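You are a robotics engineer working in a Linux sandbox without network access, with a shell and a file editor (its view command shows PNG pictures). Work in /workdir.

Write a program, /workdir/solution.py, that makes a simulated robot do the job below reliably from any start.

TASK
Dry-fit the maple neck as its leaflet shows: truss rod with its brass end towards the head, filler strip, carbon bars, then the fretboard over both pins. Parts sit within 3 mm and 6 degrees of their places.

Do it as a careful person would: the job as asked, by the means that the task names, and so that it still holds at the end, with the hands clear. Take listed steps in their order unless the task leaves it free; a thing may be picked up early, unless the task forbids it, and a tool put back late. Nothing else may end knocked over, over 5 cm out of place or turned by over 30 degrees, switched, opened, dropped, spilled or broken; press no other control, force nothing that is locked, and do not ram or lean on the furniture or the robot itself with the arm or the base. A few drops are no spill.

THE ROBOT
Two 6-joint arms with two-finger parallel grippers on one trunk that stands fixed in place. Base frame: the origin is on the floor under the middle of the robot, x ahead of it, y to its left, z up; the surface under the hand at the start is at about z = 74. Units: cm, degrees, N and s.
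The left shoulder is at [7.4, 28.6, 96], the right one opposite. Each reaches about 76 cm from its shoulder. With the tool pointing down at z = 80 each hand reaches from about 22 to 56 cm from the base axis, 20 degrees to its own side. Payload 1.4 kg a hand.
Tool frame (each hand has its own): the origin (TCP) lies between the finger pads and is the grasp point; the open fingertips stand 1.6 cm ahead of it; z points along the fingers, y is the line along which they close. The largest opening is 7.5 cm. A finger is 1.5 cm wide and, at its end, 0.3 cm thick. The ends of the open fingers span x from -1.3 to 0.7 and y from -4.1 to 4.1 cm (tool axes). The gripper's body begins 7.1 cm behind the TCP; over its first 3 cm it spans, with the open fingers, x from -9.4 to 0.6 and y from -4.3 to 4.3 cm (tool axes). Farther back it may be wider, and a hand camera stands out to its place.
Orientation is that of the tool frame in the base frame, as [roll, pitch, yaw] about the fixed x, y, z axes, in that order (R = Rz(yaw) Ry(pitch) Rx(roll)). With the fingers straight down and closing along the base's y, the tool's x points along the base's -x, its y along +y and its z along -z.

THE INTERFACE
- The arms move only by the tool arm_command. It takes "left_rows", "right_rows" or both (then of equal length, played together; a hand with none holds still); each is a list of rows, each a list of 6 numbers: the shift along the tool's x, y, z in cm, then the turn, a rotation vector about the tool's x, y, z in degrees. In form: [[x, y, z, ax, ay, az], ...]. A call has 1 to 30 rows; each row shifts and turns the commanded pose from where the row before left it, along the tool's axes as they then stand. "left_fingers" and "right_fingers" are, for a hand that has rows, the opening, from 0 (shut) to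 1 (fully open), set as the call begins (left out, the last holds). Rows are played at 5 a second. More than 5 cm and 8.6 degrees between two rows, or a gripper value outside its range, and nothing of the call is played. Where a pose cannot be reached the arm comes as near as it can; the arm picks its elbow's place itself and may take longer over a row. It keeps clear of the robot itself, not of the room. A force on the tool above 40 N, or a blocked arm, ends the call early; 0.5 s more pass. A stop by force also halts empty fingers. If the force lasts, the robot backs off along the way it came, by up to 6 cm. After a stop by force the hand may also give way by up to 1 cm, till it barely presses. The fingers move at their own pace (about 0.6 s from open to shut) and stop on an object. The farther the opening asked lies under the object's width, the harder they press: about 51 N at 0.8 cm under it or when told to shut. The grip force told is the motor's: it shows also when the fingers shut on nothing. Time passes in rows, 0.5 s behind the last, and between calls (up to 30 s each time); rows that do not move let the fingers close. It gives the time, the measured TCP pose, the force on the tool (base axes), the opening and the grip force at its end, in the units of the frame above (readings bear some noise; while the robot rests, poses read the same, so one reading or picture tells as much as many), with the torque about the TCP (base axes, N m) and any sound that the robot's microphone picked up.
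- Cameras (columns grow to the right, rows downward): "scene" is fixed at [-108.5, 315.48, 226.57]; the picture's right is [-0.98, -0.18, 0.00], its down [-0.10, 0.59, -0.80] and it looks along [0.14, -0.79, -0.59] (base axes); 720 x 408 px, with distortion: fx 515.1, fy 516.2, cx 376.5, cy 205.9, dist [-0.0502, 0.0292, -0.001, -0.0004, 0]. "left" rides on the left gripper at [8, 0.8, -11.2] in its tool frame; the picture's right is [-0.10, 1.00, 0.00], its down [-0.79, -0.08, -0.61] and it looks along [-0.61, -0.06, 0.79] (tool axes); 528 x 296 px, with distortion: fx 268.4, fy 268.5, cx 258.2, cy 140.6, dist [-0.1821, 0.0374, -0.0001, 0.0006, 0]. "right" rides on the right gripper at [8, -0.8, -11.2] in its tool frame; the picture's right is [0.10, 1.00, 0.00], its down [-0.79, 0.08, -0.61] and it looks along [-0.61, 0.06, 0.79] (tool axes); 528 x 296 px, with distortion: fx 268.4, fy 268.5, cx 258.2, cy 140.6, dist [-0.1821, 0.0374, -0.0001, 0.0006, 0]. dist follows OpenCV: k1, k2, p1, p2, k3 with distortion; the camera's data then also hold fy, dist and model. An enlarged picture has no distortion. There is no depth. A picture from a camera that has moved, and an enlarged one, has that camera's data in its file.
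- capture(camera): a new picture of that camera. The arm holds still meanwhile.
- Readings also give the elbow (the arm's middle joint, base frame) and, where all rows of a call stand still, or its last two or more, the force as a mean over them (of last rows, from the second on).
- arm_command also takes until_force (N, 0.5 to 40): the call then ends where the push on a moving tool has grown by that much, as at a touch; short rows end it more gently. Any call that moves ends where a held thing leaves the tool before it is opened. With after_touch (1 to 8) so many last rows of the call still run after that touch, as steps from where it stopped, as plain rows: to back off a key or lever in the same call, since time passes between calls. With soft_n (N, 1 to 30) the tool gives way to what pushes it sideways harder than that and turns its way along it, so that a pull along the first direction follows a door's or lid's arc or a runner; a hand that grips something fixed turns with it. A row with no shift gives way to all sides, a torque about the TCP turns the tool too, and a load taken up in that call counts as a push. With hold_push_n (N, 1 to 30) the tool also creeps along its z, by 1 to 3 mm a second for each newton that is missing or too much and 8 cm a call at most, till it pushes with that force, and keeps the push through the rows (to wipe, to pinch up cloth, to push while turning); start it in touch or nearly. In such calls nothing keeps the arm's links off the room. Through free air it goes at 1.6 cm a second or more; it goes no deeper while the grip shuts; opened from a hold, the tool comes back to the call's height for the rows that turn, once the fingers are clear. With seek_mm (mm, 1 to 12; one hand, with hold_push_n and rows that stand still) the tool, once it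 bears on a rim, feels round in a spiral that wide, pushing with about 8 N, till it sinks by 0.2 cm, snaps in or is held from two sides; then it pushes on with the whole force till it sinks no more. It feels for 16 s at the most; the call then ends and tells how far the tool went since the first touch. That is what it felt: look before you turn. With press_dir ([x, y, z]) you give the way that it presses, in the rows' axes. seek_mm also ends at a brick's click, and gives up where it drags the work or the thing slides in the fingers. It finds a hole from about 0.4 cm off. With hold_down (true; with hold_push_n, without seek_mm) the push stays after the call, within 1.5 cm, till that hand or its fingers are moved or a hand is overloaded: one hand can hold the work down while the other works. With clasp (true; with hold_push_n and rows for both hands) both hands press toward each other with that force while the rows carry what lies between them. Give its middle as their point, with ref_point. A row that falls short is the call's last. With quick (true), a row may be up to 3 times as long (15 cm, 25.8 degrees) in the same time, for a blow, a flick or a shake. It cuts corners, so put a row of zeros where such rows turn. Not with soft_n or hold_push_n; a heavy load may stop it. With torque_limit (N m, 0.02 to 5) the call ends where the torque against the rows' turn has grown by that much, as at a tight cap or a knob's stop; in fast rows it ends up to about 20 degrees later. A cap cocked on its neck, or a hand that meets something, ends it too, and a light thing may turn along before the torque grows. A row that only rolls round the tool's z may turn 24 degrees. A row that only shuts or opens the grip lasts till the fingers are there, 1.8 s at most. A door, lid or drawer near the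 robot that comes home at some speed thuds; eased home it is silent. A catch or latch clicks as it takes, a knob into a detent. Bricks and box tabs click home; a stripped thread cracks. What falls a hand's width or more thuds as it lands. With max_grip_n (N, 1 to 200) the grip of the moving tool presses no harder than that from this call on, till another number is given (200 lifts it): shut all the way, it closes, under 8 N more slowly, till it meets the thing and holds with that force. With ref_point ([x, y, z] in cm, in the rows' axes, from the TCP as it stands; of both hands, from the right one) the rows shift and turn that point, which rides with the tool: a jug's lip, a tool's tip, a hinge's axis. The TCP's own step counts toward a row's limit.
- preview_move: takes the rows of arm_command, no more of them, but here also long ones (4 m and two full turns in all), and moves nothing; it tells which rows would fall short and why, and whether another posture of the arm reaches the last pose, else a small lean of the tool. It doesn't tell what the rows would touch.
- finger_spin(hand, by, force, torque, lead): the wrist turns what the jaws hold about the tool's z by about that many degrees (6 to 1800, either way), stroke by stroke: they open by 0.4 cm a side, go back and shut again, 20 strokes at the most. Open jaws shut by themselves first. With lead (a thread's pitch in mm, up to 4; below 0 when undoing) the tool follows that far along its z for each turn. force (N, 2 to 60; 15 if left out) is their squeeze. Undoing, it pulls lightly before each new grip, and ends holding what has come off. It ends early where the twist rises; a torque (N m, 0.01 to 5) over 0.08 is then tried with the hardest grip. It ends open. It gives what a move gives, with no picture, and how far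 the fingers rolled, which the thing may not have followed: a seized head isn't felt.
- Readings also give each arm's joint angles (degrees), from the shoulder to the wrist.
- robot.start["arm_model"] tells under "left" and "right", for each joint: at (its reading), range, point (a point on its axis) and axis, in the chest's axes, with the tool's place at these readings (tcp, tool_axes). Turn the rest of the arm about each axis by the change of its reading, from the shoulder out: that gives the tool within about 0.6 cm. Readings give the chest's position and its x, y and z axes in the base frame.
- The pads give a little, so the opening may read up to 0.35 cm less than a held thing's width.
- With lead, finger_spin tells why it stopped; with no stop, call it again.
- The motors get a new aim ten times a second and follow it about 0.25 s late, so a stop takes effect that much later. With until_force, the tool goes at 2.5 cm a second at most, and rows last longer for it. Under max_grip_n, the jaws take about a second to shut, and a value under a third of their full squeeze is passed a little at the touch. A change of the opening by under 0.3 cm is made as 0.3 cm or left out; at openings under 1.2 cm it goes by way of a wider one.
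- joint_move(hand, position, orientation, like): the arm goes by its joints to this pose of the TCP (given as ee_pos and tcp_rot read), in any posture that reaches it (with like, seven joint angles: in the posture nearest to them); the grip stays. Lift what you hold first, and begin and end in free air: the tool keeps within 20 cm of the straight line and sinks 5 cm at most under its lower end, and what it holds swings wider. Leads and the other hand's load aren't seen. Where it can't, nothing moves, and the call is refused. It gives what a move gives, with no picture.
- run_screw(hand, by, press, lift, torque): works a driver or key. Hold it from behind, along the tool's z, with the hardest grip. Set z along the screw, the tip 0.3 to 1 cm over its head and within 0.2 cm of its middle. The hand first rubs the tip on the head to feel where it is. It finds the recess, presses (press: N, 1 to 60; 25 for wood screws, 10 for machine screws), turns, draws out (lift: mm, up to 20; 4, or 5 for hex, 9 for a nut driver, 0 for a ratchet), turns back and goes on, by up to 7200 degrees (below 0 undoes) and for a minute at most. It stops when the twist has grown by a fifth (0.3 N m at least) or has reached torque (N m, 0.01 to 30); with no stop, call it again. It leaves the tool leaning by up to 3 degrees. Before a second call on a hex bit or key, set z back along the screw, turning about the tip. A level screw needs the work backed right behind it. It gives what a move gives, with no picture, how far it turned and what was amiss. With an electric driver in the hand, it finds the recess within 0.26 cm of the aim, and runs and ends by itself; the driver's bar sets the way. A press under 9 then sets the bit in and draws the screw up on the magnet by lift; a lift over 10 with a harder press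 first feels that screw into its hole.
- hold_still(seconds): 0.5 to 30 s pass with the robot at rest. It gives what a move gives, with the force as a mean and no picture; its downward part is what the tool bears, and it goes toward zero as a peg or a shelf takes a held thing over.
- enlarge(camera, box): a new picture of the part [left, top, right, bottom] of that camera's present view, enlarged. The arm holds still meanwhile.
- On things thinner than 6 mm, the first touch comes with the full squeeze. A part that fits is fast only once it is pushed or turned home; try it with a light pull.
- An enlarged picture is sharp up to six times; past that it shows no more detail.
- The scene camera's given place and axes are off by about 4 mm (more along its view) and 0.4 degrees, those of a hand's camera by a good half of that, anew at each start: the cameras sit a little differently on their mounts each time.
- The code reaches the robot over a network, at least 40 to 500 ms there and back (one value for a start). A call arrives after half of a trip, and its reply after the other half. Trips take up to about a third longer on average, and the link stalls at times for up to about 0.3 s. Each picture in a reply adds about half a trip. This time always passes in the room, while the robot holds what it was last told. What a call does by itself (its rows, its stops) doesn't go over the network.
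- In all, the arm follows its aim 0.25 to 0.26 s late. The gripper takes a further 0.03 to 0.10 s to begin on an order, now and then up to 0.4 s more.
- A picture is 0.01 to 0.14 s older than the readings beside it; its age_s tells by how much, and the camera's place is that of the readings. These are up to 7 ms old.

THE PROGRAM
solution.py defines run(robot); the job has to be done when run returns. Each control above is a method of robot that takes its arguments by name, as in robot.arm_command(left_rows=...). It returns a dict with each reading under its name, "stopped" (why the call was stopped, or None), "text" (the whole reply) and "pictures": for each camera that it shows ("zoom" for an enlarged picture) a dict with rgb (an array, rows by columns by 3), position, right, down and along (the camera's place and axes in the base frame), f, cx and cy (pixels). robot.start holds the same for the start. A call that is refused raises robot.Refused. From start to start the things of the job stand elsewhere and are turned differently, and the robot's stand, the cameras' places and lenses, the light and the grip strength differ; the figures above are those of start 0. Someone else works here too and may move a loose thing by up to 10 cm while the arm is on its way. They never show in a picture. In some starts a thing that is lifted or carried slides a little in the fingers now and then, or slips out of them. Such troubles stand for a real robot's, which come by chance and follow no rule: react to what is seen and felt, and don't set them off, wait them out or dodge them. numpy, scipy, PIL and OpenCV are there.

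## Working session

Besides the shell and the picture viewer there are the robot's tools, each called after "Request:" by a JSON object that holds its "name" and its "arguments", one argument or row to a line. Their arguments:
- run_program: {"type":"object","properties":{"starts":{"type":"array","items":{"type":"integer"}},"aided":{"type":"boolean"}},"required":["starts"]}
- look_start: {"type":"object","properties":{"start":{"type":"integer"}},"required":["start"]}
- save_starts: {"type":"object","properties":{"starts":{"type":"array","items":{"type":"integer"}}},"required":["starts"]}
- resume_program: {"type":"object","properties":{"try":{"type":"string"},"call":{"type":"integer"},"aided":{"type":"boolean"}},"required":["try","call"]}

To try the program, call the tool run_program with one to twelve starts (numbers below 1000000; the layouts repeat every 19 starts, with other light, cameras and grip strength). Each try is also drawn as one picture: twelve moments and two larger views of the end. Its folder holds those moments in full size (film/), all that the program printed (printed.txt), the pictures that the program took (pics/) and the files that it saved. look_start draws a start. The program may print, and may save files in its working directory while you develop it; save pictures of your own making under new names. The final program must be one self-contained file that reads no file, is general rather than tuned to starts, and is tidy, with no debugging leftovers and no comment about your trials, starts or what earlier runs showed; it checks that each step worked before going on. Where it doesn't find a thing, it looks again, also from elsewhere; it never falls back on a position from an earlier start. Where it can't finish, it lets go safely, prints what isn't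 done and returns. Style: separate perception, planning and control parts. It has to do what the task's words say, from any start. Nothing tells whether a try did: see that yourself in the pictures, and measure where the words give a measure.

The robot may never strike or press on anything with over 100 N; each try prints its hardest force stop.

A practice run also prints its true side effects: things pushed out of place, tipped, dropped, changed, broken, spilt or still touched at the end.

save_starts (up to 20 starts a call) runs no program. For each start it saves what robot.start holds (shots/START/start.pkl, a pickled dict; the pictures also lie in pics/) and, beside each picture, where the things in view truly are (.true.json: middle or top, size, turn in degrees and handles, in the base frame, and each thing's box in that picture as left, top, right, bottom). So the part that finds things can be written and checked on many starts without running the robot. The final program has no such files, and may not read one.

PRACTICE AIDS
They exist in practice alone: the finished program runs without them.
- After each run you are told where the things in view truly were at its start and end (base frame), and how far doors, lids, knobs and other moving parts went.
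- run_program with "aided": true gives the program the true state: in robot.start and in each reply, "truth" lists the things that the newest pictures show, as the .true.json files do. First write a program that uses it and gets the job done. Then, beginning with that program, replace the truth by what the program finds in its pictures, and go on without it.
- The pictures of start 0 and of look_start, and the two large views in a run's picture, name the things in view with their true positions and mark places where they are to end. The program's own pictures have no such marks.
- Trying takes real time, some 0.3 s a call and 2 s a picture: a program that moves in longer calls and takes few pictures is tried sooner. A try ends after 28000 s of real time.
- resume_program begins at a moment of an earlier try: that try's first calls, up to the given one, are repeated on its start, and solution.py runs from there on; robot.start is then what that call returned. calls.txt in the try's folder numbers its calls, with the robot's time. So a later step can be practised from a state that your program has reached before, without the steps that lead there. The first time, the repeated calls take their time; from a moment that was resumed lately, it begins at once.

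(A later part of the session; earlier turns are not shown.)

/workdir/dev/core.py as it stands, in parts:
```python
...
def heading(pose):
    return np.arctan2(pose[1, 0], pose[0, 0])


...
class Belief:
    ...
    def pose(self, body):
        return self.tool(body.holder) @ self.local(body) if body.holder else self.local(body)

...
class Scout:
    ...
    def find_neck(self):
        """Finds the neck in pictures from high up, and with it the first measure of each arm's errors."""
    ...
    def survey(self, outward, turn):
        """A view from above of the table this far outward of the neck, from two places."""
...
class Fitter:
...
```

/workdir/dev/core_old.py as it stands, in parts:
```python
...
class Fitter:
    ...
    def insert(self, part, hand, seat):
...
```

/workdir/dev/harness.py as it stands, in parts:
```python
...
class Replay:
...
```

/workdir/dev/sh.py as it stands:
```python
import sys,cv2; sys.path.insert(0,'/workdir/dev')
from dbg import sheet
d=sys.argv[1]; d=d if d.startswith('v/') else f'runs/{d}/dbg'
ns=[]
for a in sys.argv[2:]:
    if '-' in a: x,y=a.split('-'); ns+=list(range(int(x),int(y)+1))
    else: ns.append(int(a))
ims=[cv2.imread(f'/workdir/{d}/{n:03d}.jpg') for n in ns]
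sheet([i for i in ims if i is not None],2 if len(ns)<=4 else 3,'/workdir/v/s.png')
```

Request:
{"name": "run_program", "arguments": {
  "starts": [5,9,11,18,3],
  "aided": true
}}

```text
start 5: the program ran to its end; ended at 117 s after 80 calls; force stops 0; side effects: none; picture: runs/015_start5/film.png
truly, at the start (base frame, cm): truss rod middle [40.7, -17.2, 75.7], turned -83.0 degrees; mahogany filler strip middle [34.7, -17.9, 75.5], turned -83.0 degrees; carbon bar middle [37.7, -17.6, 75.7], turned -83.0 degrees; carbon bar middle [43.8, -17.6, 75.7], turned -83.0 degrees; slotted fretboard middle [65.0, -15.0, 75.5], turned -91.0 degrees; strip rest middle [39.2, -17.0, 74.7], turned -83.0 degrees; tuner bushing middle [36.5, 25.5, 75.6], turned -5.0 degrees; tuner bushing middle [36.5, 28.7, 75.6], turned -22.0 degrees; tuner bushing middle [36.5, 31.9, 75.6], turned -39.0 degrees; fretboard rest middle [65.0, -15.0, 74.6], turned -91.0 degrees; bushing block middle [36.5, 33.5, 74.8], turned -90.0 degrees; tuner bushing middle [36.5, 35.1, 75.6], turned -56.0 degrees; slotted bone nut middle [41.8, 33.5, 74.5], turned -86.0 degrees
truly, at the end (base frame, cm): truss rod middle [40.7, -17.2, 75.7], turned -83.0 degrees; mahogany filler strip middle [34.7, -17.9, 75.5], turned -83.0 degrees; carbon bar middle [37.7, -17.6, 75.7], turned -83.0 degrees; carbon bar middle [43.8, -17.6, 75.7], turned -83.0 degrees; slotted fretboard middle [64.7, -15.0, 75.5], turned -93.0 degrees; strip rest middle [39.2, -17.0, 74.7], turned -83.0 degrees; fretboard rest middle [64.9, -15.0, 74.6], turned -92.0 degrees; neck leaflet middle [80.8, -14.6, 87.3], turned -90.0 degrees; bushing block middle [36.5, 33.5, 74.8], turned -90.0 degrees
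[ 20.0] swing right [ 63.97 -19.11  75.82] [ 5.12 11.05 -1.56] [ 62.74 -18.92  75.81]
[ 33.9] TROUBLE the fretboard is no longer where it was
[ 52.0] swing right [ 63.9  -18.86  75.79] [ 5.11 10.75 -1.6 ] [ 62.89 -18.74  75.79]
[ 66.7] TROUBLE the fretboard is no longer where it was
[ 95.6] TROUBLE the fretboard was not found
[117.0] TROUBLE the fretboard was not found
[117.0] EXC Trouble('the fretboard could not be fitted') [('main', 67), ('job', 4), ('run', 1859), ('fit', 1854)]
real 173 sim 117.0 at 02:33:58

start 9: the program ran to its end; ended at 153 s after 103 calls; force stops 0; side effects: none; picture: runs/015_start9/film.png
truly, at the start (base frame, cm): truss rod middle [40.9, 3.7, 75.7], turned -87.0 degrees; mahogany filler strip middle [34.9, 3.4, 75.5], turned -87.0 degrees; carbon bar middle [37.9, 3.5, 75.7], turned -87.0 degrees; carbon bar middle [44.0, 3.0, 75.7], turned -87.0 degrees; slotted fretboard middle [64.7, 0.7, 75.5], turned -91.0 degrees; strip rest middle [39.4, 3.9, 74.7], turned -87.0 degrees; tuner bushing middle [36.5, 35.5, 75.6], turned -5.0 degrees; tuner bushing middle [36.5, 38.7, 75.6], turned -22.0 degrees; tuner bushing middle [36.5, 41.9, 75.6], turned -39.0 degrees; bushing block middle [36.5, 43.5, 74.8], turned -90.0 degrees; tuner bushing middle [36.5, 45.1, 75.6], turned -56.0 degrees; slotted bone nut middle [41.8, 43.5, 74.5], turned -86.0 degrees; tuner bushing middle [36.5, 48.3, 75.6], turned -73.0 degrees; tuner bushing middle [36.5, 51.5, 75.6], turned -90.0 degrees; fretboard rest middle [64.7, 0.7, 74.6], turned -91.0 degrees
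truly, at the end (base frame, cm): carbon bar middle [44.0, 3.0, 75.7], turned -87.0 degrees; slotted fretboard middle [63.7, 1.1, 75.5], turned -95.0 degrees; fretboard rest middle [63.6, 0.9, 74.6], turned -95.0 degrees; neck leaflet middle [80.8, 8.5, 87.3], turned -88.0 degrees; strip rest middle [39.4, 3.9, 74.7], turned -87.0 degrees; bushing block middle [36.5, 43.5, 74.8], turned -90.0 degrees; tuner leaflet middle [82.9, 56.5, 87.3], turned -90.0 degrees; neck rest middle [64.0, 62.6, 75.0], turned -90.0 degrees; fretted mahogany neck middle [64.0, 63.4, 77.3], turned -90.0 degrees
[ 16.2] swing right [64.39 -0.26 75.81] [-0.69 10.83 -1.59] [63.15 -0.16 75.81]
[ 42.7] swung [-0.72 -0.25  0.03] [-0.03  0.02  1.28]
[ 42.7] fretboard right [63.    0.59 75.83] grip [ 3.59 -0.13  0.5 ] [ 9.74 31.92  2.79]
[ 54.9] TROUBLE the right arm was held back
[ 59.5] fretboard right [62.91  0.37 75.84] grip [ 3.59 -0.13  0.49] [ 9.74 31.92  2.79]
[ 84.7] TROUBLE the fingers did not get to the fretboard
[ 90.9] fretboard right [63.03  0.66 75.85] grip [ 3.58 -0.13  0.48] [ 9.74 31.92  2.79]
[115.9] TROUBLE the fingers did not get to the fretboard
[121.8] fretboard right [63.02  0.59 75.85] grip [ 3.58 -0.13  0.48] [ 9.74 31.92  2.79]
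[146.9] TROUBLE the fingers did not get to the fretboard
[153.4] EXC Trouble('the fretboard could not be fitted') [('main', 67), ('job', 4), ('run', 1859), ('fit', 1854)]
real 213 sim 153.4 at 02:34:37

start 11: the program ran to its end; ended at 473 s after 370 calls; force stops 0; side effects: core board is still touched; picture: runs/015_start11/film.png
truly, at the start (base frame, cm): truss rod middle [35.1, 2.3, 75.7], turned -91.0 degrees; mahogany filler strip middle [29.1, 2.4, 75.5], turned -91.0 degrees; carbon bar middle [32.1, 2.3, 75.7], turned -91.0 degrees; carbon bar middle [38.1, 1.4, 75.7], turned -91.0 degrees; slotted fretboard middle [60.6, -7.2, 75.5], turned -88.0 degrees; strip rest middle [33.6, 2.7, 74.7], turned -91.0 degrees; tuner bushing middle [31.5, 35.5, 75.6], turned -5.0 degrees; fretboard rest middle [60.6, -7.2, 74.6], turned -88.0 degrees; tuner bushing middle [31.5, 38.7, 75.6], turned -22.0 degrees; tuner bushing middle [31.5, 41.9, 75.6], turned -39.0 degrees; bushing block middle [31.5, 43.5, 74.8], turned -90.0 degrees; tuner bushing middle [31.5, 45.1, 75.6], turned -56.0 degrees
truly, at the end (base frame, cm): truss rod middle [35.1, 2.3, 75.7], turned -91.0 degrees; mahogany filler strip middle [29.1, 2.4, 75.5], turned -91.0 degrees; carbon bar middle [32.1, 2.3, 75.7], turned -91.0 degrees; carbon bar middle [38.1, 1.4, 75.7], turned -91.0 degrees; slotted fretboard middle [47.4, -0.7, 84.7], turned -91.0 degrees; strip rest middle [33.6, 2.7, 74.7], turned -91.0 degrees; fretboard rest middle [60.6, -7.2, 74.6], turned -88.0 degrees; bushing block middle [31.5, 43.5, 74.8], turned -90.0 degrees; neck leaflet middle [78.2, -5.9, 87.3], turned -90.0 degrees; gold tuner middle [33.6, 58.5, 76.0], turned -90.0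 degrees
  1.6 ]
[354.6] first_pin WW [-0.32 -0.03  0.79 -0.32  0.06  1.17 -0.32  0.15  1.55]
[357.9] withdraw WW [-0.58 -0.76  2.84 -0.56 -0.43  3.28 -0.54 -0.11  3.72]
[361.4] hover WW [ 0.08 -0.01  1.24  0.08 -0.02  1.5   0.08 -0.04  1.76]
[363.4] first_pin/settle WW [-0.03 -0.11  0.83 -0.04 -0.11  1.32 -0.04 -0.1   1.82]
[365.4] first_pin/settle WW [-0.04 -0.02  0.8  -0.04 -0.01  1.25 -0.05  0.01  1.71]
[376.4] first_pin WW [-0.27 -0.22  0.8  -0.26 -0.07  1.21 -0.25  0.07  1.62]
[379.3] withdraw WW [-0.51 -0.8   2.97 -0.48 -0.43  3.42 -0.46 -0.05  3.86]
[379.3] TROUBLE the fretboard did not go over its pins
[386.6] hover WW [ 0.25  0.01  1.03  0.24 -0.02  1.44  0.24 -0.05  1.84]
[388.5] first_pin/settle WW [0.09 0.22 1.07 0.08 0.15 1.47 0.07 0.08 1.87]
[390.6] first_pin/settle WW [ 0.   -0.11  0.83  0.   -0.02  1.37  0.    0.06  1.92]
[392.7] first_pin/settle WW [-0.04 -0.17  0.83 -0.04 -0.18  1.32 -0.05 -0.2   1.82]
[395.0] first_pin/settle WW [ 0.05 -0.19  0.83  0.06 -0.04  1.29  0.06  0.11  1.74]
[405.0] first_pin WW [-0.3   0.14  0.82 -0.3   0.18  1.24 -0.31  0.22  1.67]
[408.0] withdraw WW [-0.04 -0.69  3.02 -0.03 -0.53  3.43 -0.02 -0.37  3.83]
[411.3] hover WW [-0.07 -0.03  1.49 -0.08 -0.07  1.68 -0.08 -0.11  1.87]
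[413.4] first_pin/settle WW [ 0.08 -0.02  0.8   0.08 -0.    1.34  0.07  0.02  1.87]
[415.5] first_pin/settle WW [ 0.04  0.07  0.83  0.03  0.02  1.29  0.02 -0.03  1.76]
[425.5] first_pin WW [-0.38 -0.1   0.8  -0.37  0.02  1.21 -0.37  0.14  1.62]
[428.4] withdraw WW [-0.1  -0.59  2.53 -0.1  -0.52  3.09 -0.1  -0.45  3.66]
[431.7] hover WW [ 0.03  0.04  1.1   0.02 -0.04  1.37  0.01 -0.12  1.65]
[441.5] first_pin WW [-0.41 -0.27  0.81 -0.4  -0.13  1.11 -0.39  0.01  1.41]
[444.4] withdraw WW [-0.23 -1.62  3.55 -0.21 -1.35  3.38 -0.2  -1.08  3.22]
[448.1] hover WW [0.08 0.18 0.95 0.07 0.21 1.5  0.07 0.24 2.06]
[450.1] first_pin/settle WW [0.08 0.22 0.88 0.06 0.12 1.48 0.04 0.01 2.07]
[452.2] first_pin/settle WW [ 0.09  0.24  0.86  0.07  0.12  1.48  0.05 -0.    2.1 ]
[454.2] first_pin/settle WW [0.09 0.24 0.86 0.07 0.12 1.49 0.05 0.01 2.12]
[456.1] first_pin/settle WW [0.09 0.24 0.86 0.07 0.13 1.49 0.05 0.02 2.12]
[467.3] first_pin WW [0.18 0.32 0.71 0.17 0.22 1.3  0.15 0.13 1.89]
[470.2] withdraw WW [-0.02 -0.02  2.64 -0.04 -0.19  3.25 -0.06 -0.35  3.86]
[470.2] TROUBLE the fretboard did not go over its pins
[473.0] EXC Trouble('the fretboard could not be fitted') [('main', 67), ('job', 4), ('run', 1859), ('fit', 1854)]
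real 833 sim 473.0 at 02:44:58

start 18: the program ran to its end; ended at 119 s after 74 calls; force stops 0; side effects: none; picture: runs/015_start18/film.png
truly, at the start (base frame, cm): truss rod middle [39.9, -10.4, 75.7], turned -86.0 degrees; mahogany filler strip middle [33.9, -10.8, 75.5], turned -86.0 degrees; carbon bar middle [36.9, -10.7, 75.7], turned -86.0 degrees; carbon bar middle [42.9, -11.0, 75.7], turned -86.0 degrees; slotted fretboard middle [65.9, -14.7, 75.5], turned -87.0 degrees; strip rest middle [38.3, -10.1, 74.7], turned -86.0 degrees; tuner bushing middle [36.5, 25.5, 75.6], turned -5.0 degrees; tuner bushing middle [36.5, 28.7, 75.6], turned -22.0 degrees; tuner bushing middle [36.5, 31.9, 75.6], turned -39.0 degrees; bushing block middle [36.5, 33.5, 74.8], turned -90.0 degrees; tuner bushing middle [36.5, 35.1, 75.6], turned -56.0 degrees; slotted bone nut middle [41.8, 33.5, 74.5], turned -86.0 degrees; fretboard rest middle [65.9, -14.7, 74.6], turned -87.0 degrees; tuner bushing middle [36.5, 38.3, 75.6], turned -73.0 degrees
truly, at the end (base frame, cm): truss rod middle [39.9, -10.4, 75.7], turned -86.0 degrees; mahogany filler strip middle [33.9, -10.8, 75.5], turned -86.0 degrees; carbon bar middle [36.9, -10.7, 75.7], turned -86.0 degrees; carbon bar middle [42.9, -11.0, 75.7], turned -86.0 degrees; slotted fretboard middle [65.9, -14.7, 75.5], turned -87.0 degrees; strip rest middle [38.3, -10.1, 74.7], turned -86.0 degrees; fretboard rest middle [65.9, -14.7, 74.6], turned -87.0 degrees; neck leaflet middle [83.3, -18.1, 87.3], turned -90.0 degrees; bushing block middle [36.5, 33.5, 74.8], turned -90.0 degrees
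[ 42.0] TROUBLE the fretboard was not found
[ 67.5] TROUBLE the fretboard was not found
[ 93.1] TROUBLE the fretboard was not found
[118.6] TROUBLE the fretboard was not found
[118.6] EXC Trouble('the fretboard could not be fitted') [('main', 67), ('job', 4), ('run', 1859), ('fit', 1854)]
real 169 sim 118.6 at 02:33:53

start 3: the program ran to its end; ended at 189 s after 159 calls; force stops 0; side effects: none; picture: runs/015_start3/film.png
truly, at the start (base frame, cm): truss rod middle [34.9, -8.9, 75.7], turned -95.0 degrees; mahogany filler strip middle [29.0, -8.3, 75.5], turned -95.0 degrees; carbon bar middle [32.0, -8.7, 75.7], turned -95.0 degrees; carbon bar middle [37.8, -10.1, 75.7], turned -95.0 degrees; slotted fretboard middle [59.4, -8.1, 75.5], turned -90.0 degrees; strip rest middle [33.5, -8.4, 74.7], turned -95.0 degrees; tuner bushing middle [31.5, 30.5, 75.6], turned -5.0 degrees; tuner bushing middle [31.5, 33.7, 75.6], turned -22.0 degrees; tuner bushing middle [31.5, 36.9, 75.6], turned -39.0 degrees; fretboard rest middle [59.4, -8.1, 74.6], turned -90.0 degrees; bushing block middle [31.5, 38.5, 74.8], turned -90.0 degrees; tuner bushing middle [31.5, 40.1, 75.6], turned -56.0 degrees; slotted bone nut middle [36.8, 38.5, 74.5], turned -86.0 degrees; tuner bushing middle [31.5, 43.3, 75.6], turned -73.0 degrees
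truly, at the end (base frame, cm): truss rod middle [34.9, -8.9, 75.7], turned -95.0 degrees; mahogany filler strip middle [29.0, -8.3, 75.5], turned -95.0 degrees; carbon bar middle [32.0, -8.7, 75.7], turned -95.0 degrees; carbon bar middle [37.8, -10.1, 75.7], turned -95.0 degrees; slotted fretboard middle [49.0, -5.0, 77.7], turned -90.0 degrees; bushing block middle [31.5, 38.5, 74.8], turned -90.0 degrees; strip rest middle [33.5, -8.4, 74.7], turned -95.0 degrees
[ 14.7] swing right [59.59 -6.43 75.82] [ 3.8  10.3  -1.56] [58.46 -6.44 75.82]
[ 35.2] swung [ 0.14  0.57 -0.01] [-0.52  0.    1.32]
[ 35.2] fretboard right [59.02 -6.6  75.81] grip [-0.04 -0.05  1.1 ] [ 0.84 31.99 -2.92]
[ 51.6] TROUBLE the right arm did not finish a move: stopped in row 12 (right hand): the held thing left the tool; the commanded pose is now the measured one
[ 59.3] fretboard right [60.93 -5.7  75.81] grip [ 1.96 -0.    1.1 ] [ 0. 32.  0.]
[ 83.6] fretboard in hand 5.14 [ 0.09  0.01 -0.29] [-0.17  0.4  -0.47]
[ 87.2] TROUBLE the right arm was held back
[ 96.3] set_down/hover WW [ 2.55 -0.8   0.1   2.53 -0.93  0.63  2.51 -1.06  1.16]
[100.0] set_down/hover WW [ 2.51 -0.41  0.93  2.5  -0.49  1.18  2.49 -0.56  1.43]
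[103.7] set_down/hover WW [ 2.31 -0.46  1.48  2.31 -0.42  1.64  2.32 -0.39  1.8 ]
[105.7] set_down WW [ 2.26 -0.6   0.04  2.25 -0.69  0.33  2.24 -0.77  0.63]
[118.1] left True [ 2.26 -0.62  0.05  2.25 -0.71  0.29  2.24 -0.79  0.52]
[118.1] fretboard right [49.05 -5.25 78.26] grip [-0.59 -0.    1.18] [ 0. 16.  0.]
[134.5] fretboard in hand 5.2 [-0.11 -0.01  0.03] [-0.13  0.35  0.01]
[141.3] hover WW [ 0.17 -0.29  0.65  0.17 -0.28  0.99  0.17 -0.28  1.32]
[144.8] hover WW [0.02 0.03 1.28 0.02 0.02 1.4  0.02 0.01 1.53]
[146.6] first_pin/settle WW [ 0.08 -0.21  0.73  0.08 -0.14  1.19  0.08 -0.08  1.66]
[148.3] first_pin/settle WW [ 0.08 -0.08  0.66  0.06 -0.21  1.12  0.05 -0.34  1.59]
[150.2] first_pin/settle WW [-0.13 -0.07  0.91 -0.12  0.06  1.09 -0.11  0.19  1.27]
[152.2] first_pin/settle WW [ 0.02  0.03  0.83  0.01 -0.05  1.05  0.01 -0.14  1.26]
[163.0] first_pin WW [ 0.07 -0.14  0.13  0.06 -0.11  0.55  0.06 -0.08  0.98]
[164.8] second_pin/settle WW [0.02 0.05 0.2  0.01 0.05 0.51 0.01 0.04 0.83]
[173.4] second_pin WW [ 0.03  0.06  0.15  0.03  0.02  0.12  0.02 -0.03  0.09]
[183.3] left True [ 0.05 -0.02  0.05  0.05 -0.04  0.05  0.05 -0.06  0.05]
real 301 sim 188.9 at 02:36:40
```

```bash
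cd /workdir && head -50 runs/015_start18/log.txt | cut -c1-220; echo; head -50 runs/015_start5/log.txt | cut -c1-220; python3 dev/sh.py 015_start18 2 4-11
```

```text
   go l 2s #1 [ 31.2  15.1 101.8] dq [-13.9 -28.3  22.6 -13.6  11.3 -15.5] eq [ 0.  -0.  -0.2  0.2  0.2 -0.3] e [-0.02  0.08  0.09] F [2.2, -1.8, 1.1] gap 7.49
   pic 1 l z2.8 fing 80/0.96/0.96
   pic 2 l z1.0 fing 48/0.98/0.98
   go r 6s #4 [ 31.1 -15.  101.8] dq [ 20.8 -13.8   3.5 -11.2  12.4  18.8] eq [-0.1 -0.  -0.1  0.4  0.1 -0. ] e [-0.09 -0.13  0.02] F [2.8, 0.8, 1.2] gap 7.49
   pic 3 r z2.8 fing 80/0.99/0.99
   pic 4 r z1.0 fing 47/1.00/1.00 |neck [ 5.87 -0.37 -0.62] [1.35 3.   2.88]
   go r 13s #7 [ 47.5 -28.  100.1] dq [-30.3  37.5 -43.8  12.9 -11.4 -28.5] eq [ 0.  -0.1  0.2  0.3 -0.   0.2] e [-0.21  0.04 -0.03] F [-5.6, 0.5, -2.2] gap 7.49
   pic 5 r z1.0 |neck [-1.47  1.5  -2.26] [-6.2   0.46  0.85]
   pic 6 l z4.8 neck 302/1.00 |neck [-0.2   0.18 -0.14] [-0.14 -0.14 -0.16]
   pic 7 r z4.4 neck 245/1.00 |neck [-0.08 -0.01  0.21] [-0.54 -0.15 -0.04] |fing [-0.17 -0.61 -0.13] [ 0.09 -0.12  0.37] |fing [ 0.26  0.63 -0.28] [-0.43 -0.02 -0.01]
   go l 20s #11 [52.2  2.1 97.3] dq [  1.3  42.1 -37.3 -22.7   3.1 -17.7] eq [ 0.1 -0.3  0.2  0.8  0.  -0.3] e [-0.34  0.19 -0.01] F [-5.0, 3.6, -2.3] gap 7.49
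   pic 8 l z1.0 neck 273/0.23 neck 258/0.22
   go r 23s #13 [ 51.7 -22.6  91.5] dq [  6.    7.2   8.4 -18.7   1.3   6.2] eq [-0.  -0.1  0.2  0.1  0.3 -0. ] e [-0.12 -0.1  -0.06] F [2.1, -0.1, 1.4] gap 7.49
   pic 9 r z1.0 neck 279/0.98 boar 208/0.42/0.21 |neck [0.62 0.52 0.24] [ 0.15 -0.59 -0.38]
[ 22.7] candidates []
   go l 26s #15 [55.8  2.  94.3] dq [ -1.2   3.3   4.9 -14.3   0.7  -1.1] eq [-0.1 -0.1 -0.   0.3  0.1 -0.3] e [-0.    0.23  0.07] F [1.9, -1.0, 2.9] gap 7.49
   pic 10 l z1.0 neck 230/0.27 neck 231/0.27
   go r 29s #17 [ 56.9 -26.8  90. ] dq [ -7.9  -1.9   9.3 -21.6 -12.4 -19.5] eq [-0.  -0.   0.2  0.2 -0.2 -0. ] e [-0.18  0.05 -0.1 ] F [6.1, 1.1, -0.3] gap 7.49
   pic 11 r z1.0 neck 95/0.98 boar 159/0.48/0.27 |neck [ 0.11 -0.01 -0.09] [ 0.1  -0.62  0.38]
[ 29.0] candidates []
   go l 33s #19 [45.8  4.  94.5] dq [  1.4 -15.5  17.9   6.7 -10.2  -8.9] eq [-0.   0.1  0.2 -0.1 -0.  -0.3] e [-0.02  0.06 -0.14] F [2.6, -1.7, 0.5] gap 7.49
   pic 12 l z1.0 neck 225/0.39 neck 226/0.41
   go r 36s #21 [ 51.2 -21.5  95.1] dq [ 10.4   2.  -18.9  31.8  18.6  34.4] eq [-0.1 -0.   0.9 -0.7  0.1 -0.1] e [-0.02 -0.17 -0.41] F [-4.9, -1.6, -1.9] gap 7.49
   pic 13 r z1.0 neck 124/0.94 boar 204/0.42/0.19
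[ 36.0] candidates []
   go l 39s #23 [43.2 -0.5 98.9] dq [  7.4   7.5 -23.4  23.    8.8  21.2] eq [ 0.2 -0.1  0.4 -0.3  0.3  0.2] e [-0.04 -0.06 -0.1 ] F [-2.9, 5.0, -2.4] gap 7.49
   pic 14 l z1.0 neck 293/0.27 neck 296/0.28
   go r 42s #25 [ 46.1 -23.7  96. ] dq [ -2.7 -15.1  21.2  -8.1  -6.3 -16.3] eq [ 0.1 -0.4  0.9 -0.5 -0.1  0.1] e [-0.19  0.11 -0.14] F [4.3, 2.2, 1.7] gap 7.49
   pic 15 r z1.0 neck 319/0.98 boar 176/0.41/0.24 |neck [-0.17 -0.06 -0.45] [-0.37  0.   -0.13]
[ 42.0] candidates []
[ 42.0] TROUBLE the fretboard was not found
   go l 46s #27 [51.1 -0.3 98.3] dq [ -4.4   6.2  -4.5 -12.7   1.7  -5.5] eq [-0.2 -0.2  0.4  0.4 -0.1 -0.2] e [-0.14  0.3  -0.13] F [-6.7, 4.5, -3.4] gap 7.49
   pic 16 l z1.0 neck 238/0.22 neck 237/0.23
   go r 48s #29 [ 53.4 -23.2  93.3] dq [ -0.9   8.9  -6.  -12.7  -0.2  -1.6] eq [ 0.2 -0.1  0.6  0.2 -0.1  0. ] e [-0.38  0.13 -0.27] F [-4.4, -0.5, -0.8] gap 7.49
   pic 17 r z1.0 neck 57/0.97 boar 212/0.41/0.16
[ 48.5] candidates []
   go l 52s #31 [54.9 -0.2 95.1] dq [ -1.4  -1.1  13.4 -22.9   2.2  -3.6] eq [0.  0.4 0.3 0.2 0.1 0.1] e [-0.13  0.1  -0.61] F [5.3, -5.1, -0.4] gap 7.49
   pic 18 l z1.0 neck 139/0.28 neck 140/0.29
   go r 54s #33 [ 56.8 -27.2  89.9] dq [ -7.5   4.6   1.6 -10.3 -12.7 -18.7] eq [-0.  -0.2  0.5  0.1 -0.  -0.2] e [-0.27 -0.02 -0.11] F [-0.5, 0.7, 1.9] gap 7.49
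   pic 19 r z1.0 neck 114/0.93 boar 157/0.51/0.30
[ 54.4] candidates []
   go l 58s #35 [45.8  3.5 94.9] dq [ -0.4 -12.8  12.3  13.6 -12.5 -10.1] eq [-0.   0.4 -0.1 -0.4  0.2 -0.2] e [ 0.19 -0.03 -0.19] F [7.6, -5.0, 0.7] gap 7.49
   pic 20 l z1.0 neck 245/0.35 neck 246/0.35
   go r 61s #37 [ 51.1 -21.4  95.2] dq [ 10.7   2.2 -19.4  31.8  19.   35.9] eq [ 0.1  0.   0.5 -0.3  0.2  0.2] e [-0.07 -0.   -0.27] F [-4.9, -2.1, -1.4] gap 7.49
   pic 21 r z1.0 neck 119/0.96 boar 201/0.39/0.16
[ 61.2] candidates []
   go l 65s #39 [42.7 -1.1 99.5] dq [  7.4   7.4 -23.4  23.5   8.7  20.9] eq [ 0.   0.1 -0.1  0.1  0.   0.1] e [-0.01 -0.01 -0.08] F [-2.7, 2.5, -1.4] gap 7.49
   pic 22 l z1.0 neck 297/0.31 neck 300/0.31
   go r 68s #41 [ 46.2 -23.7  95.6] dq [ -2.9 -14.8  21.8  -8.6  -6.3 -16.6] eq [ 0.2  0.   0.3 -0.3 -0.1  0.2] e [-0.02  0.17 -0.13] F [4.3, 2.3, 1.4] gap 7.49
   pic 23 r z1.0 neck 317/0.97 boar 175/0.43/0.28

   go l 2s #1 [ 31.2  15.1 101.9] dq [-16.5 -33.5  30.2 -16.4  11.2 -18. ] eq [-0.1 -0.1 -0.3  0.4 -0.   0.1] e [-0.07  0.07  0.17] F [4.3, -4.0, 3.7] gap 7.51
   pic 1 l z2.8 fing 80/1.00/1.00
   pic 2 l z1.0 fing 47/1.00/1.00
   go r 5s #4 [ 31.  -14.8 101.6] dq [ 22.7 -11.1   0.6  -9.4  12.6  20.8] eq [ 0.  -0.3  0.5 -0.2 -0.   0. ] e [-0.13 -0.06 -0.1 ] F [2.1, 1.4, 1.6] gap 7.51
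   pic 3 r z2.8 fing 80/0.98/0.98
   pic 4 r z1.0 fing 50/0.98/0.98 |neck [-5.55  3.01 -1.41] [-1.99 -1.66 -2.41]
   go l 11s #7 [44.6  5.5 99.1] dq [  0.3  38.2 -41.5   3.3  -0.5   0.2] eq [0.2 0.1 0.2 0.2 0.2 0.5] e [-0.18 -0.06 -0.25] F [-0.8, 1.6, -0.9] gap 7.51
   pic 5 l z1.0 |neck [-1.3   1.43 -2.04] [-2.96  4.23 -2.8 ]
   pic 6 l z4.3 neck 246/1.00 |neck [0.13 0.58 0.16] [-1.07 -0.11  0.16]
   pic 7 r z4.3 neck 283/0.99 |neck [-0.16  0.33  0.36] [-0.99 -0.26 -0.17] |fing [-0.39 -0.01  0.49] [-0.23 -0.02  0.23] |fing [ 0.65 -0.04 -0.55] [-0.25  0.03  0.27]
   go l 16s #11 [50.9 -0.8 91. ] dq [  3.9  13.7  -1.4 -21.9   4.9  -8.2] eq [-0.1 -0.1 -0.1  0.6 -0.1 -0. ] e [-0.13  0.15  0.07] F [-5.7, 4.1, -1.2] gap 7.51
   pic 8 l z1.0 neck 202/0.92 |neck [-0.45 -0.05 -0.24] [0.53 0.72 0.08]
   go r 20s #13 [ 55.8 -27.   93.9] dq [-29.   52.1 -53.9   2.5  -7.  -20.2] eq [ 0.  -0.   0.4 -0.1  0.1 -0.1] e [-0.08 -0.02 -0.16] F [-3.7, 0.2, 0.3] gap 7.51
   pic 9 r z1.0 boar 226/0.44/0.21
[ 20.0] candidates [(np.float64(23.7), array([ 64.8, -19.5]))]
   pic 10 l z4.2 boar 223/0.99/1.00
   pic 11 r z3.2 boar 252/0.68/0.34
   pic 12 l z3.5 boar 177/0.96/1.00
   pic 13 r z3.9 boar 187/0.22/0.02
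[ 20.0] ends [{0, 3}, {0, 3}]
[ 20.0] swing right [ 63.97 -19.11  75.82] [ 5.12 11.05 -1.56] [ 62.74 -18.92  75.81]
   go r 28s #19 [ 67.  -28.8  81.2] dq [ -8.2  21.7  -5.5 -18.2  -8.6  83.8] eq [-0.   0.  -0.9  0.  -0.2 -0.3] e [ 0.33 -0.02  0.48] F [-0.2, 0.9, 1.2] gap 0.0
   go l 30s #20 [60.9  7.  85.8] dq [-12.4   8.7  -1.1 -15.5  -6.  -12.9] eq [-0.1  0.  -0.3  0.4 -0.1  0.1] e [0.01 0.11 0.1 ] F [-1.9, 0.9, -0.3] gap 7.51
   pic 14 l z1.0 neck 17/1.00 boar 165/0.98/1.00 |neck [-0.03 -0.18 -0.36] [-0.34  0.29 -0.1 ] |fret [-0.6  -0.07  0.1 ] [0.33 0.32 0.03]
   pic 15 r z1.0 neck 132/0.36 neck 135/0.38 boar 59/0.72/0.23 boar 95/0.37/0.13 |fret [-0.37  1.25  1.69] [ 2.72  0.11 -0.43]
   pic 16 l z3.0 boar 211/0.91/0.98
[ 30.4] see [3, 1, 3]
   go r 34s #24 [ 68.  -27.2  77.4] dq [ 1.2  3.9  1.4 -7.3  0.8  1.8] eq [-0.1  0.1  0.1 -0.1 -0.3 -0.1] e [-0.02  0.02 -0.09] F [-5.0, 0.0, 0.8] gap 0.0
   pic 17 r z1.6 boar 92/0.08/0.14
[ 33.9] TROUBLE the fretboard is no longer where it was
   go r 39s #27 [ 68.2 -27.2  82.9] dq [ 0.  -3.  -7.8 10.7  0.  -0. ] eq [ 0.1  1.1 -1.3  0.7  0.1 -0.2] e [-0.02  0.05 -0.5 ] F [2.4, 0.6, -1.8] gap 1.19
   go l 41s #28 [50.7  0.5 90.1] dq [ 11.4 -11.9   8.   10.6   5.1   8.9] eq [ 0.   0.4  0.2  0.2 -0.   0.3] e [-0.21  0.07 -0.56] F [2.6, -1.1, -1.0] gap 7.51
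   pic 18 l z1.0 neck 238/0.94
   go r 47s #30 [ 52.4 -26.4  92.5] dq [  6.9 -41.3  47.3  -8.8   3.5 -97.4] eq [ 0.2  0.1  0.  -0.   0.3  0.2] e [-0.03  0.08 -0.12] F [5.2, -0.1, 0.0] gap 7.51
   pic 19 r z1.0 neck 130/0.97 boar 215/0.40/0.30 |neck [-0.23  0.01 -0.1 ] [-0.33  0.03 -0.19]
[ 46.8] candidates []
   go l 50s #32 [54.7 -3.5 89.3] dq [  5.2   7.7  -5.1 -11.7  19.1  11.4] eq [ 0.   0.2 -0.4  0.7  0.   0.2] e [-0.09  0.06 -0.07] F [-3.4, 4.2, 0.1] gap 7.51
   pic 20 l z1.0
   go r 52s #34 [ 58.7 -30.1  92.6] dq [ -5.7  16.4 -26.7  11.   -9.2 -18.4] eq [ 0.1 -0.1  0.2 -0.3  0.3  0.3] e [0.04 0.03 0.04] F [-8.2, 0.3, -1.9] gap 7.51
   pic 21 r z1.0 neck 88/0.88 boar 137/0.45/0.23 |neck [-0.19 -0.11  0.2 ] [-0.06  0.48  0.3 ]
[ 52.0] candidates [(np.float64(16.4), array([ 63.7, -19.2]))]
   pic 22 l z4.2 boar 114/1.00/1.00
   pic 23 r z3.6 boar 221/0.57/0.47
   pic 24 l z3.3 boar 177/0.99/1.00
   pic 25 r z4.1 boar 33/1.00
[ 52.0] ends [{0, 3}, {3}]
[ 52.0] swing right [ 63.9  -18.86  75.79] [ 5.11 10.75 -1.6 ] [ 62.89 -18.74  75.79]
   go r 60s #40 [ 67.  -27.3  81.8] dq [ -0.6  20.   -8.2 -10.7   7.5 107.1] eq [-0.  -0.6  0.4 -0.4  0.1 -0.1] e [ 0.1  -0.09  0.37] F [-4.7, 0.2, 0.8] gap 0.0
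   go l 63s #41 [60.4  9.  84.3] dq [-20.6   5.1  -4.2   4.2 -36.6 -36.5] eq [-0.2 -0.1  0.4 -0.1  0.   0.1] e [-0.03  0.21 -0.07] F [-9.0, 2.7, -0.6] gap 7.51
   pic 26 l z1.0 neck 138/1.00 boar 211/0.88/0.91 |neck [-0.1  -0.03 -0.3 ] [-0.09  0.35 -0.06] |fret [-0.12  0.15  0.05] [ 0.49  0.03 -0.03]
```

View /workdir/v/s.png

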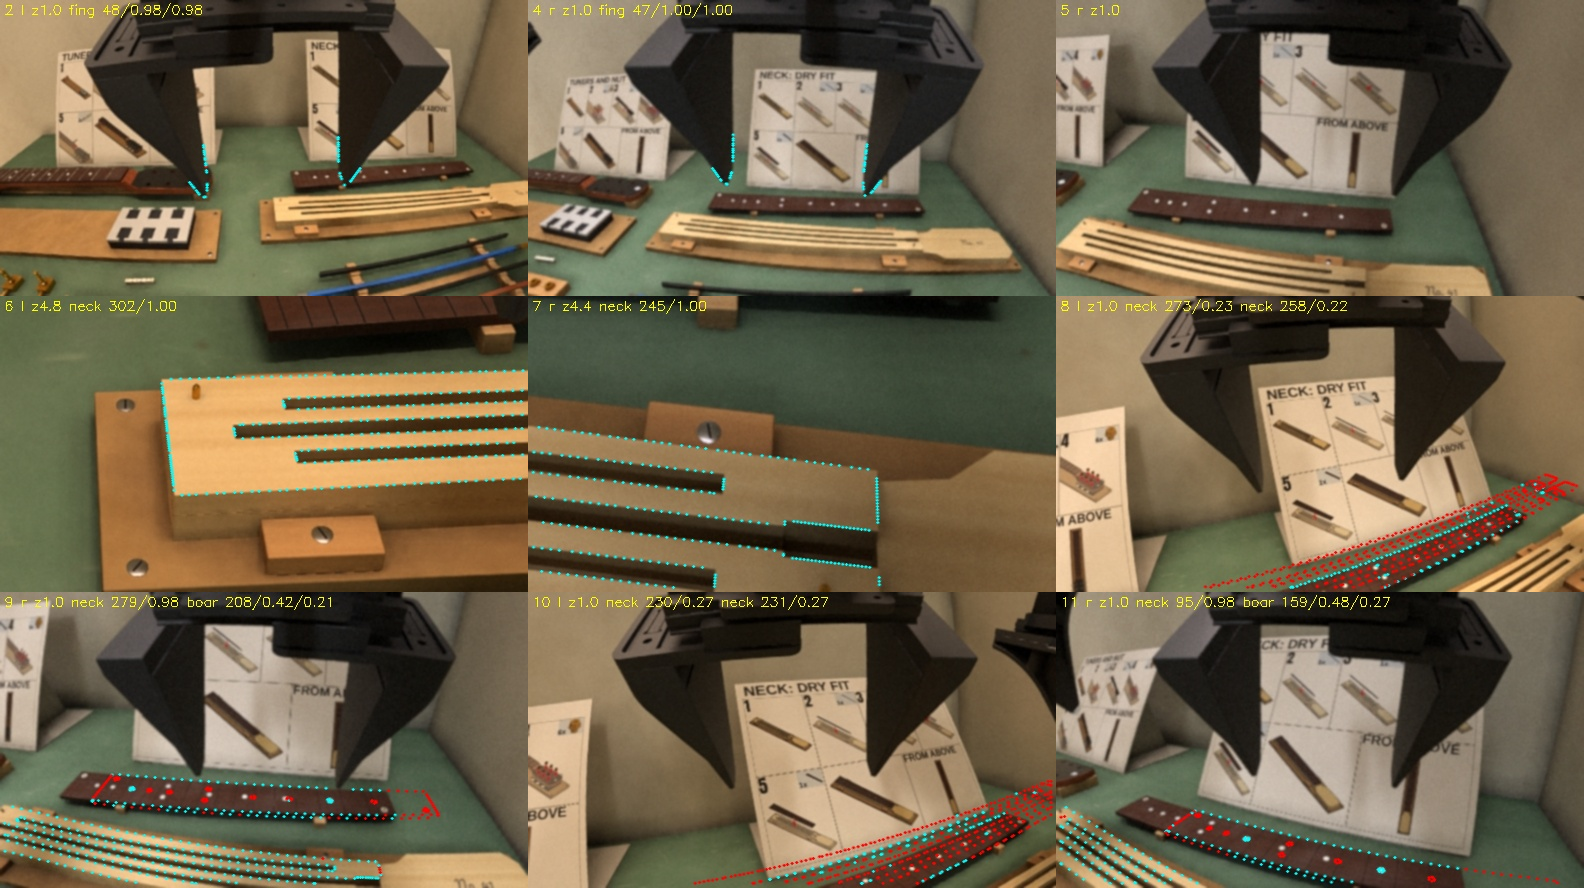

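```bash
cd /workdir && cat > /tmp/r.py <<'E'
import sys; sys.path.insert(0,'/workdir/dev')
from harness import *
core.say=core.tell=lambda *a:None
ab=Belief.absorb
def a2(s,h,b,sm):
    ab(s,h,b,sm); N=s.bodies[0]
    print(h[0],b.kind[:4],'z%.1f'%(sm.picture.focal[0]/268),'neck',s.pose(N)[:3,3],'%.1f'%np.degrees(heading(s.pose(N))),'sd',np.sqrt(np.diag(s.spread)[N.slot])[:2],*[np.degrees(s.state[A.offsets]).round(1) for A in s.arms.values()],s.state[s.arms[h].mount][:3])
Belief.absorb=a2
for run in sys.argv[1:]:
  print(run)
  r=Replay('/workdir/runs/'+run+'/rec.pkl'); F=Fitter(r)
  try: F.scout.find_neck(); F.scout.survey(11,0)
  except (SystemExit) as e: print(e)
E
python3 /tmp/r.py 015_start18 015_start5 015_start3
```

```text
015_start18
l neck z1.0 neck [ 52.33 -11.65  77.4 ] -91.4 sd [1.64 1.52] [-0.3 -0.3 -0.2  0.6 -3.1  0.9] [0. 0. 0. 0. 0. 0.] [ 0.01  0.01 -0.01]
r neck z1.0 neck [54.52 -9.93 77.4 ] -88.3 sd [0.89 0.52] [-1.8 -0.1 -0.3  0.6 -2.5  2.4] [ 0.2 -1.1 -0.6 -2.9  0.3 -2.2] [-0.01 -0.03 -0.02]
l neck z4.8 neck [ 54.65 -10.06  77.4 ] -88.6 sd [0.75 0.49] [-1.5  0.2 -0.7  0.8 -2.2  2.6] [ 0.1 -1.1 -0.6 -2.9  0.3 -2. ] [ 0.02  0.05 -0.01]
r neck z4.4 neck [ 54.46 -14.86  77.39] -90.2 sd [0.44 0.34] [ 3.9  4.6 -3.4 -0.1 -1.2  6.2] [-6.6 -2.3  2.3 -5.9 -0.6 -6.9] [ 0.3   0.01 -0.26]
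l fing z2.8 neck [ 54.4  -14.62  77.39] -90.1 sd [0.43 0.33] [ 4.6  4.9 -3.9  0.2 -1.   6.5] [-6.4 -2.3  2.5 -6.1 -0.5 -6.7] [0.24 0.03 0.06]
r fing z2.8 neck [ 54.53 -15.28  77.39] -90.0 sd [0.38 0.3 ] [ 5.6  5.7 -4.4  0.1 -0.7  7.4] [-6.6 -2.6  2.8 -6.1 -1.  -7. ] [-0.23  0.01  0.06]
r neck z1.0 neck [ 54.92 -15.    77.39] -90.7 sd [0.35 0.28] [ 3.9  6.  -4.6 -0.3 -1.3  5.3] [-5.8 -3.5  3.2 -6.9 -0.9 -5.8] [-0.23  0.    0.06]
015_start5
r neck z1.0 neck [ 53.34 -10.43  77.4 ] -87.9 sd [1.85 0.88] [0. 0. 0. 0. 0. 0.] [ 0.  -1.  -0.6 -0.3 -0.4  0.2] [-0.01  0.01 -0.02]
l neck z1.0 neck [ 54.11 -11.37  77.4 ] -90.5 sd [0.89 0.61] [ 1.2 -0.9 -0.6 -1.6 -1.2  2. ] [-0.8 -0.5 -0.8 -0.5  0.1  1.7] [-0.01 -0.01 -0.02]
l neck z4.3 neck [ 52.53 -13.75  77.4 ] -95.7 sd [0.7  0.49] [ 3.3 -1.7  1.2 -4.5 -2.  -1.4] [ 0.2 -2.6  0.2  2.   1.6  7.4] [0.04 0.01 0.26]
r neck z4.3 neck [ 52.85 -13.85  77.4 ] -96.9 sd [0.52 0.31] [ 2.8 -1.3  0.7 -4.8 -2.5 -3. ] [ 1.1 -3.   1.   0.9  2.8  9.1] [ 0.02 -0.15 -0.15]
l fing z2.8 neck [ 52.68 -13.75  77.4 ] -96.6 sd [0.51 0.31] [ 2.7 -1.1  0.7 -5.3 -2.2 -3.2] [ 1.2 -3.1  1.1  0.9  2.9  9. ] [ 0.03  0.06 -0.33]
r fing z2.8 neck [ 53.18 -13.64  77.4 ] -96.4 sd [0.48 0.27] [ 2.4 -0.9  0.3 -5.4 -2.2 -3.3] [ 1.4 -3.6  1.1  1.3  2.7  9.2] [0.02 0.01 0.66]
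l neck z1.0 neck [ 52.86 -13.44  77.4 ] -95.2 sd [0.44 0.25] [ 2.8 -0.8  0.4 -4.3 -1.9 -1.6] [ 1.4 -4.1  1.4  1.2  2.4  8.2] [ 0.03  0.08 -0.33]
015_start3
r neck z1.0 neck [49.12 -3.84 77.4 ] -87.1 sd [1.63 1.02] [0. 0. 0. 0. 0. 0.] [ 0.7 -1.1 -0.6 -2.2 -1.6  0.3] [-0.   -0.01 -0.02]
l neck z1.0 neck [49.37 -4.29 77.4 ] -87.4 sd [0.87 0.59] [ 0.1 -0.8 -0.5  0.8 -0.2 -1.2] [ 0.1 -1.1 -0.6 -2.2 -1.7 -0. ] [ 0.01  0.02 -0.02]
l neck z4.6 neck [49.28 -3.97 77.4 ] -86.6 sd [0.75 0.5 ] [ 1.5 -1.6 -0.1  1.5  1.1  1.1] [ 0.1 -1.  -0.6 -2.4 -1.9 -0.7] [ 0.02 -0.   -0.01]
r neck z4.2 neck [49.12 -3.75 77.4 ] -86.6 sd [0.64 0.44] [ 1.4 -1.9  0.1  1.6  1.   0.9] [ 1.4 -1.2 -0.4 -2.5 -1.2  0.4] [-0.04 -0.01  0.02]
l fing z2.8 neck [49.14 -3.75 77.4 ] -86.8 sd [0.63 0.43] [ 1.5 -1.7  0.2  1.3  1.1  0.6] [ 1.5 -1.2 -0.4 -2.4 -1.1  0.7] [ 0.16  0.14 -0.1 ]
r fing z2.8 neck [49.12 -3.55 77.4 ] -86.7 sd [0.61 0.41] [ 1.2 -1.9  0.3  1.3  1.   0.4] [ 1.1 -1.2 -0.3 -2.6 -1.1  0.5] [ 0.26  0.02 -0.08]
l neck z1.0 neck [48.92 -3.24 77.4 ] -87.8 sd [0.57 0.4 ] [-0.2 -2.6  0.6  1.   0.4 -1.9] [ 2.8 -1.  -0.5 -2.2 -0.2  3. ] [ 0.2   0.12 -0.1 ]
```

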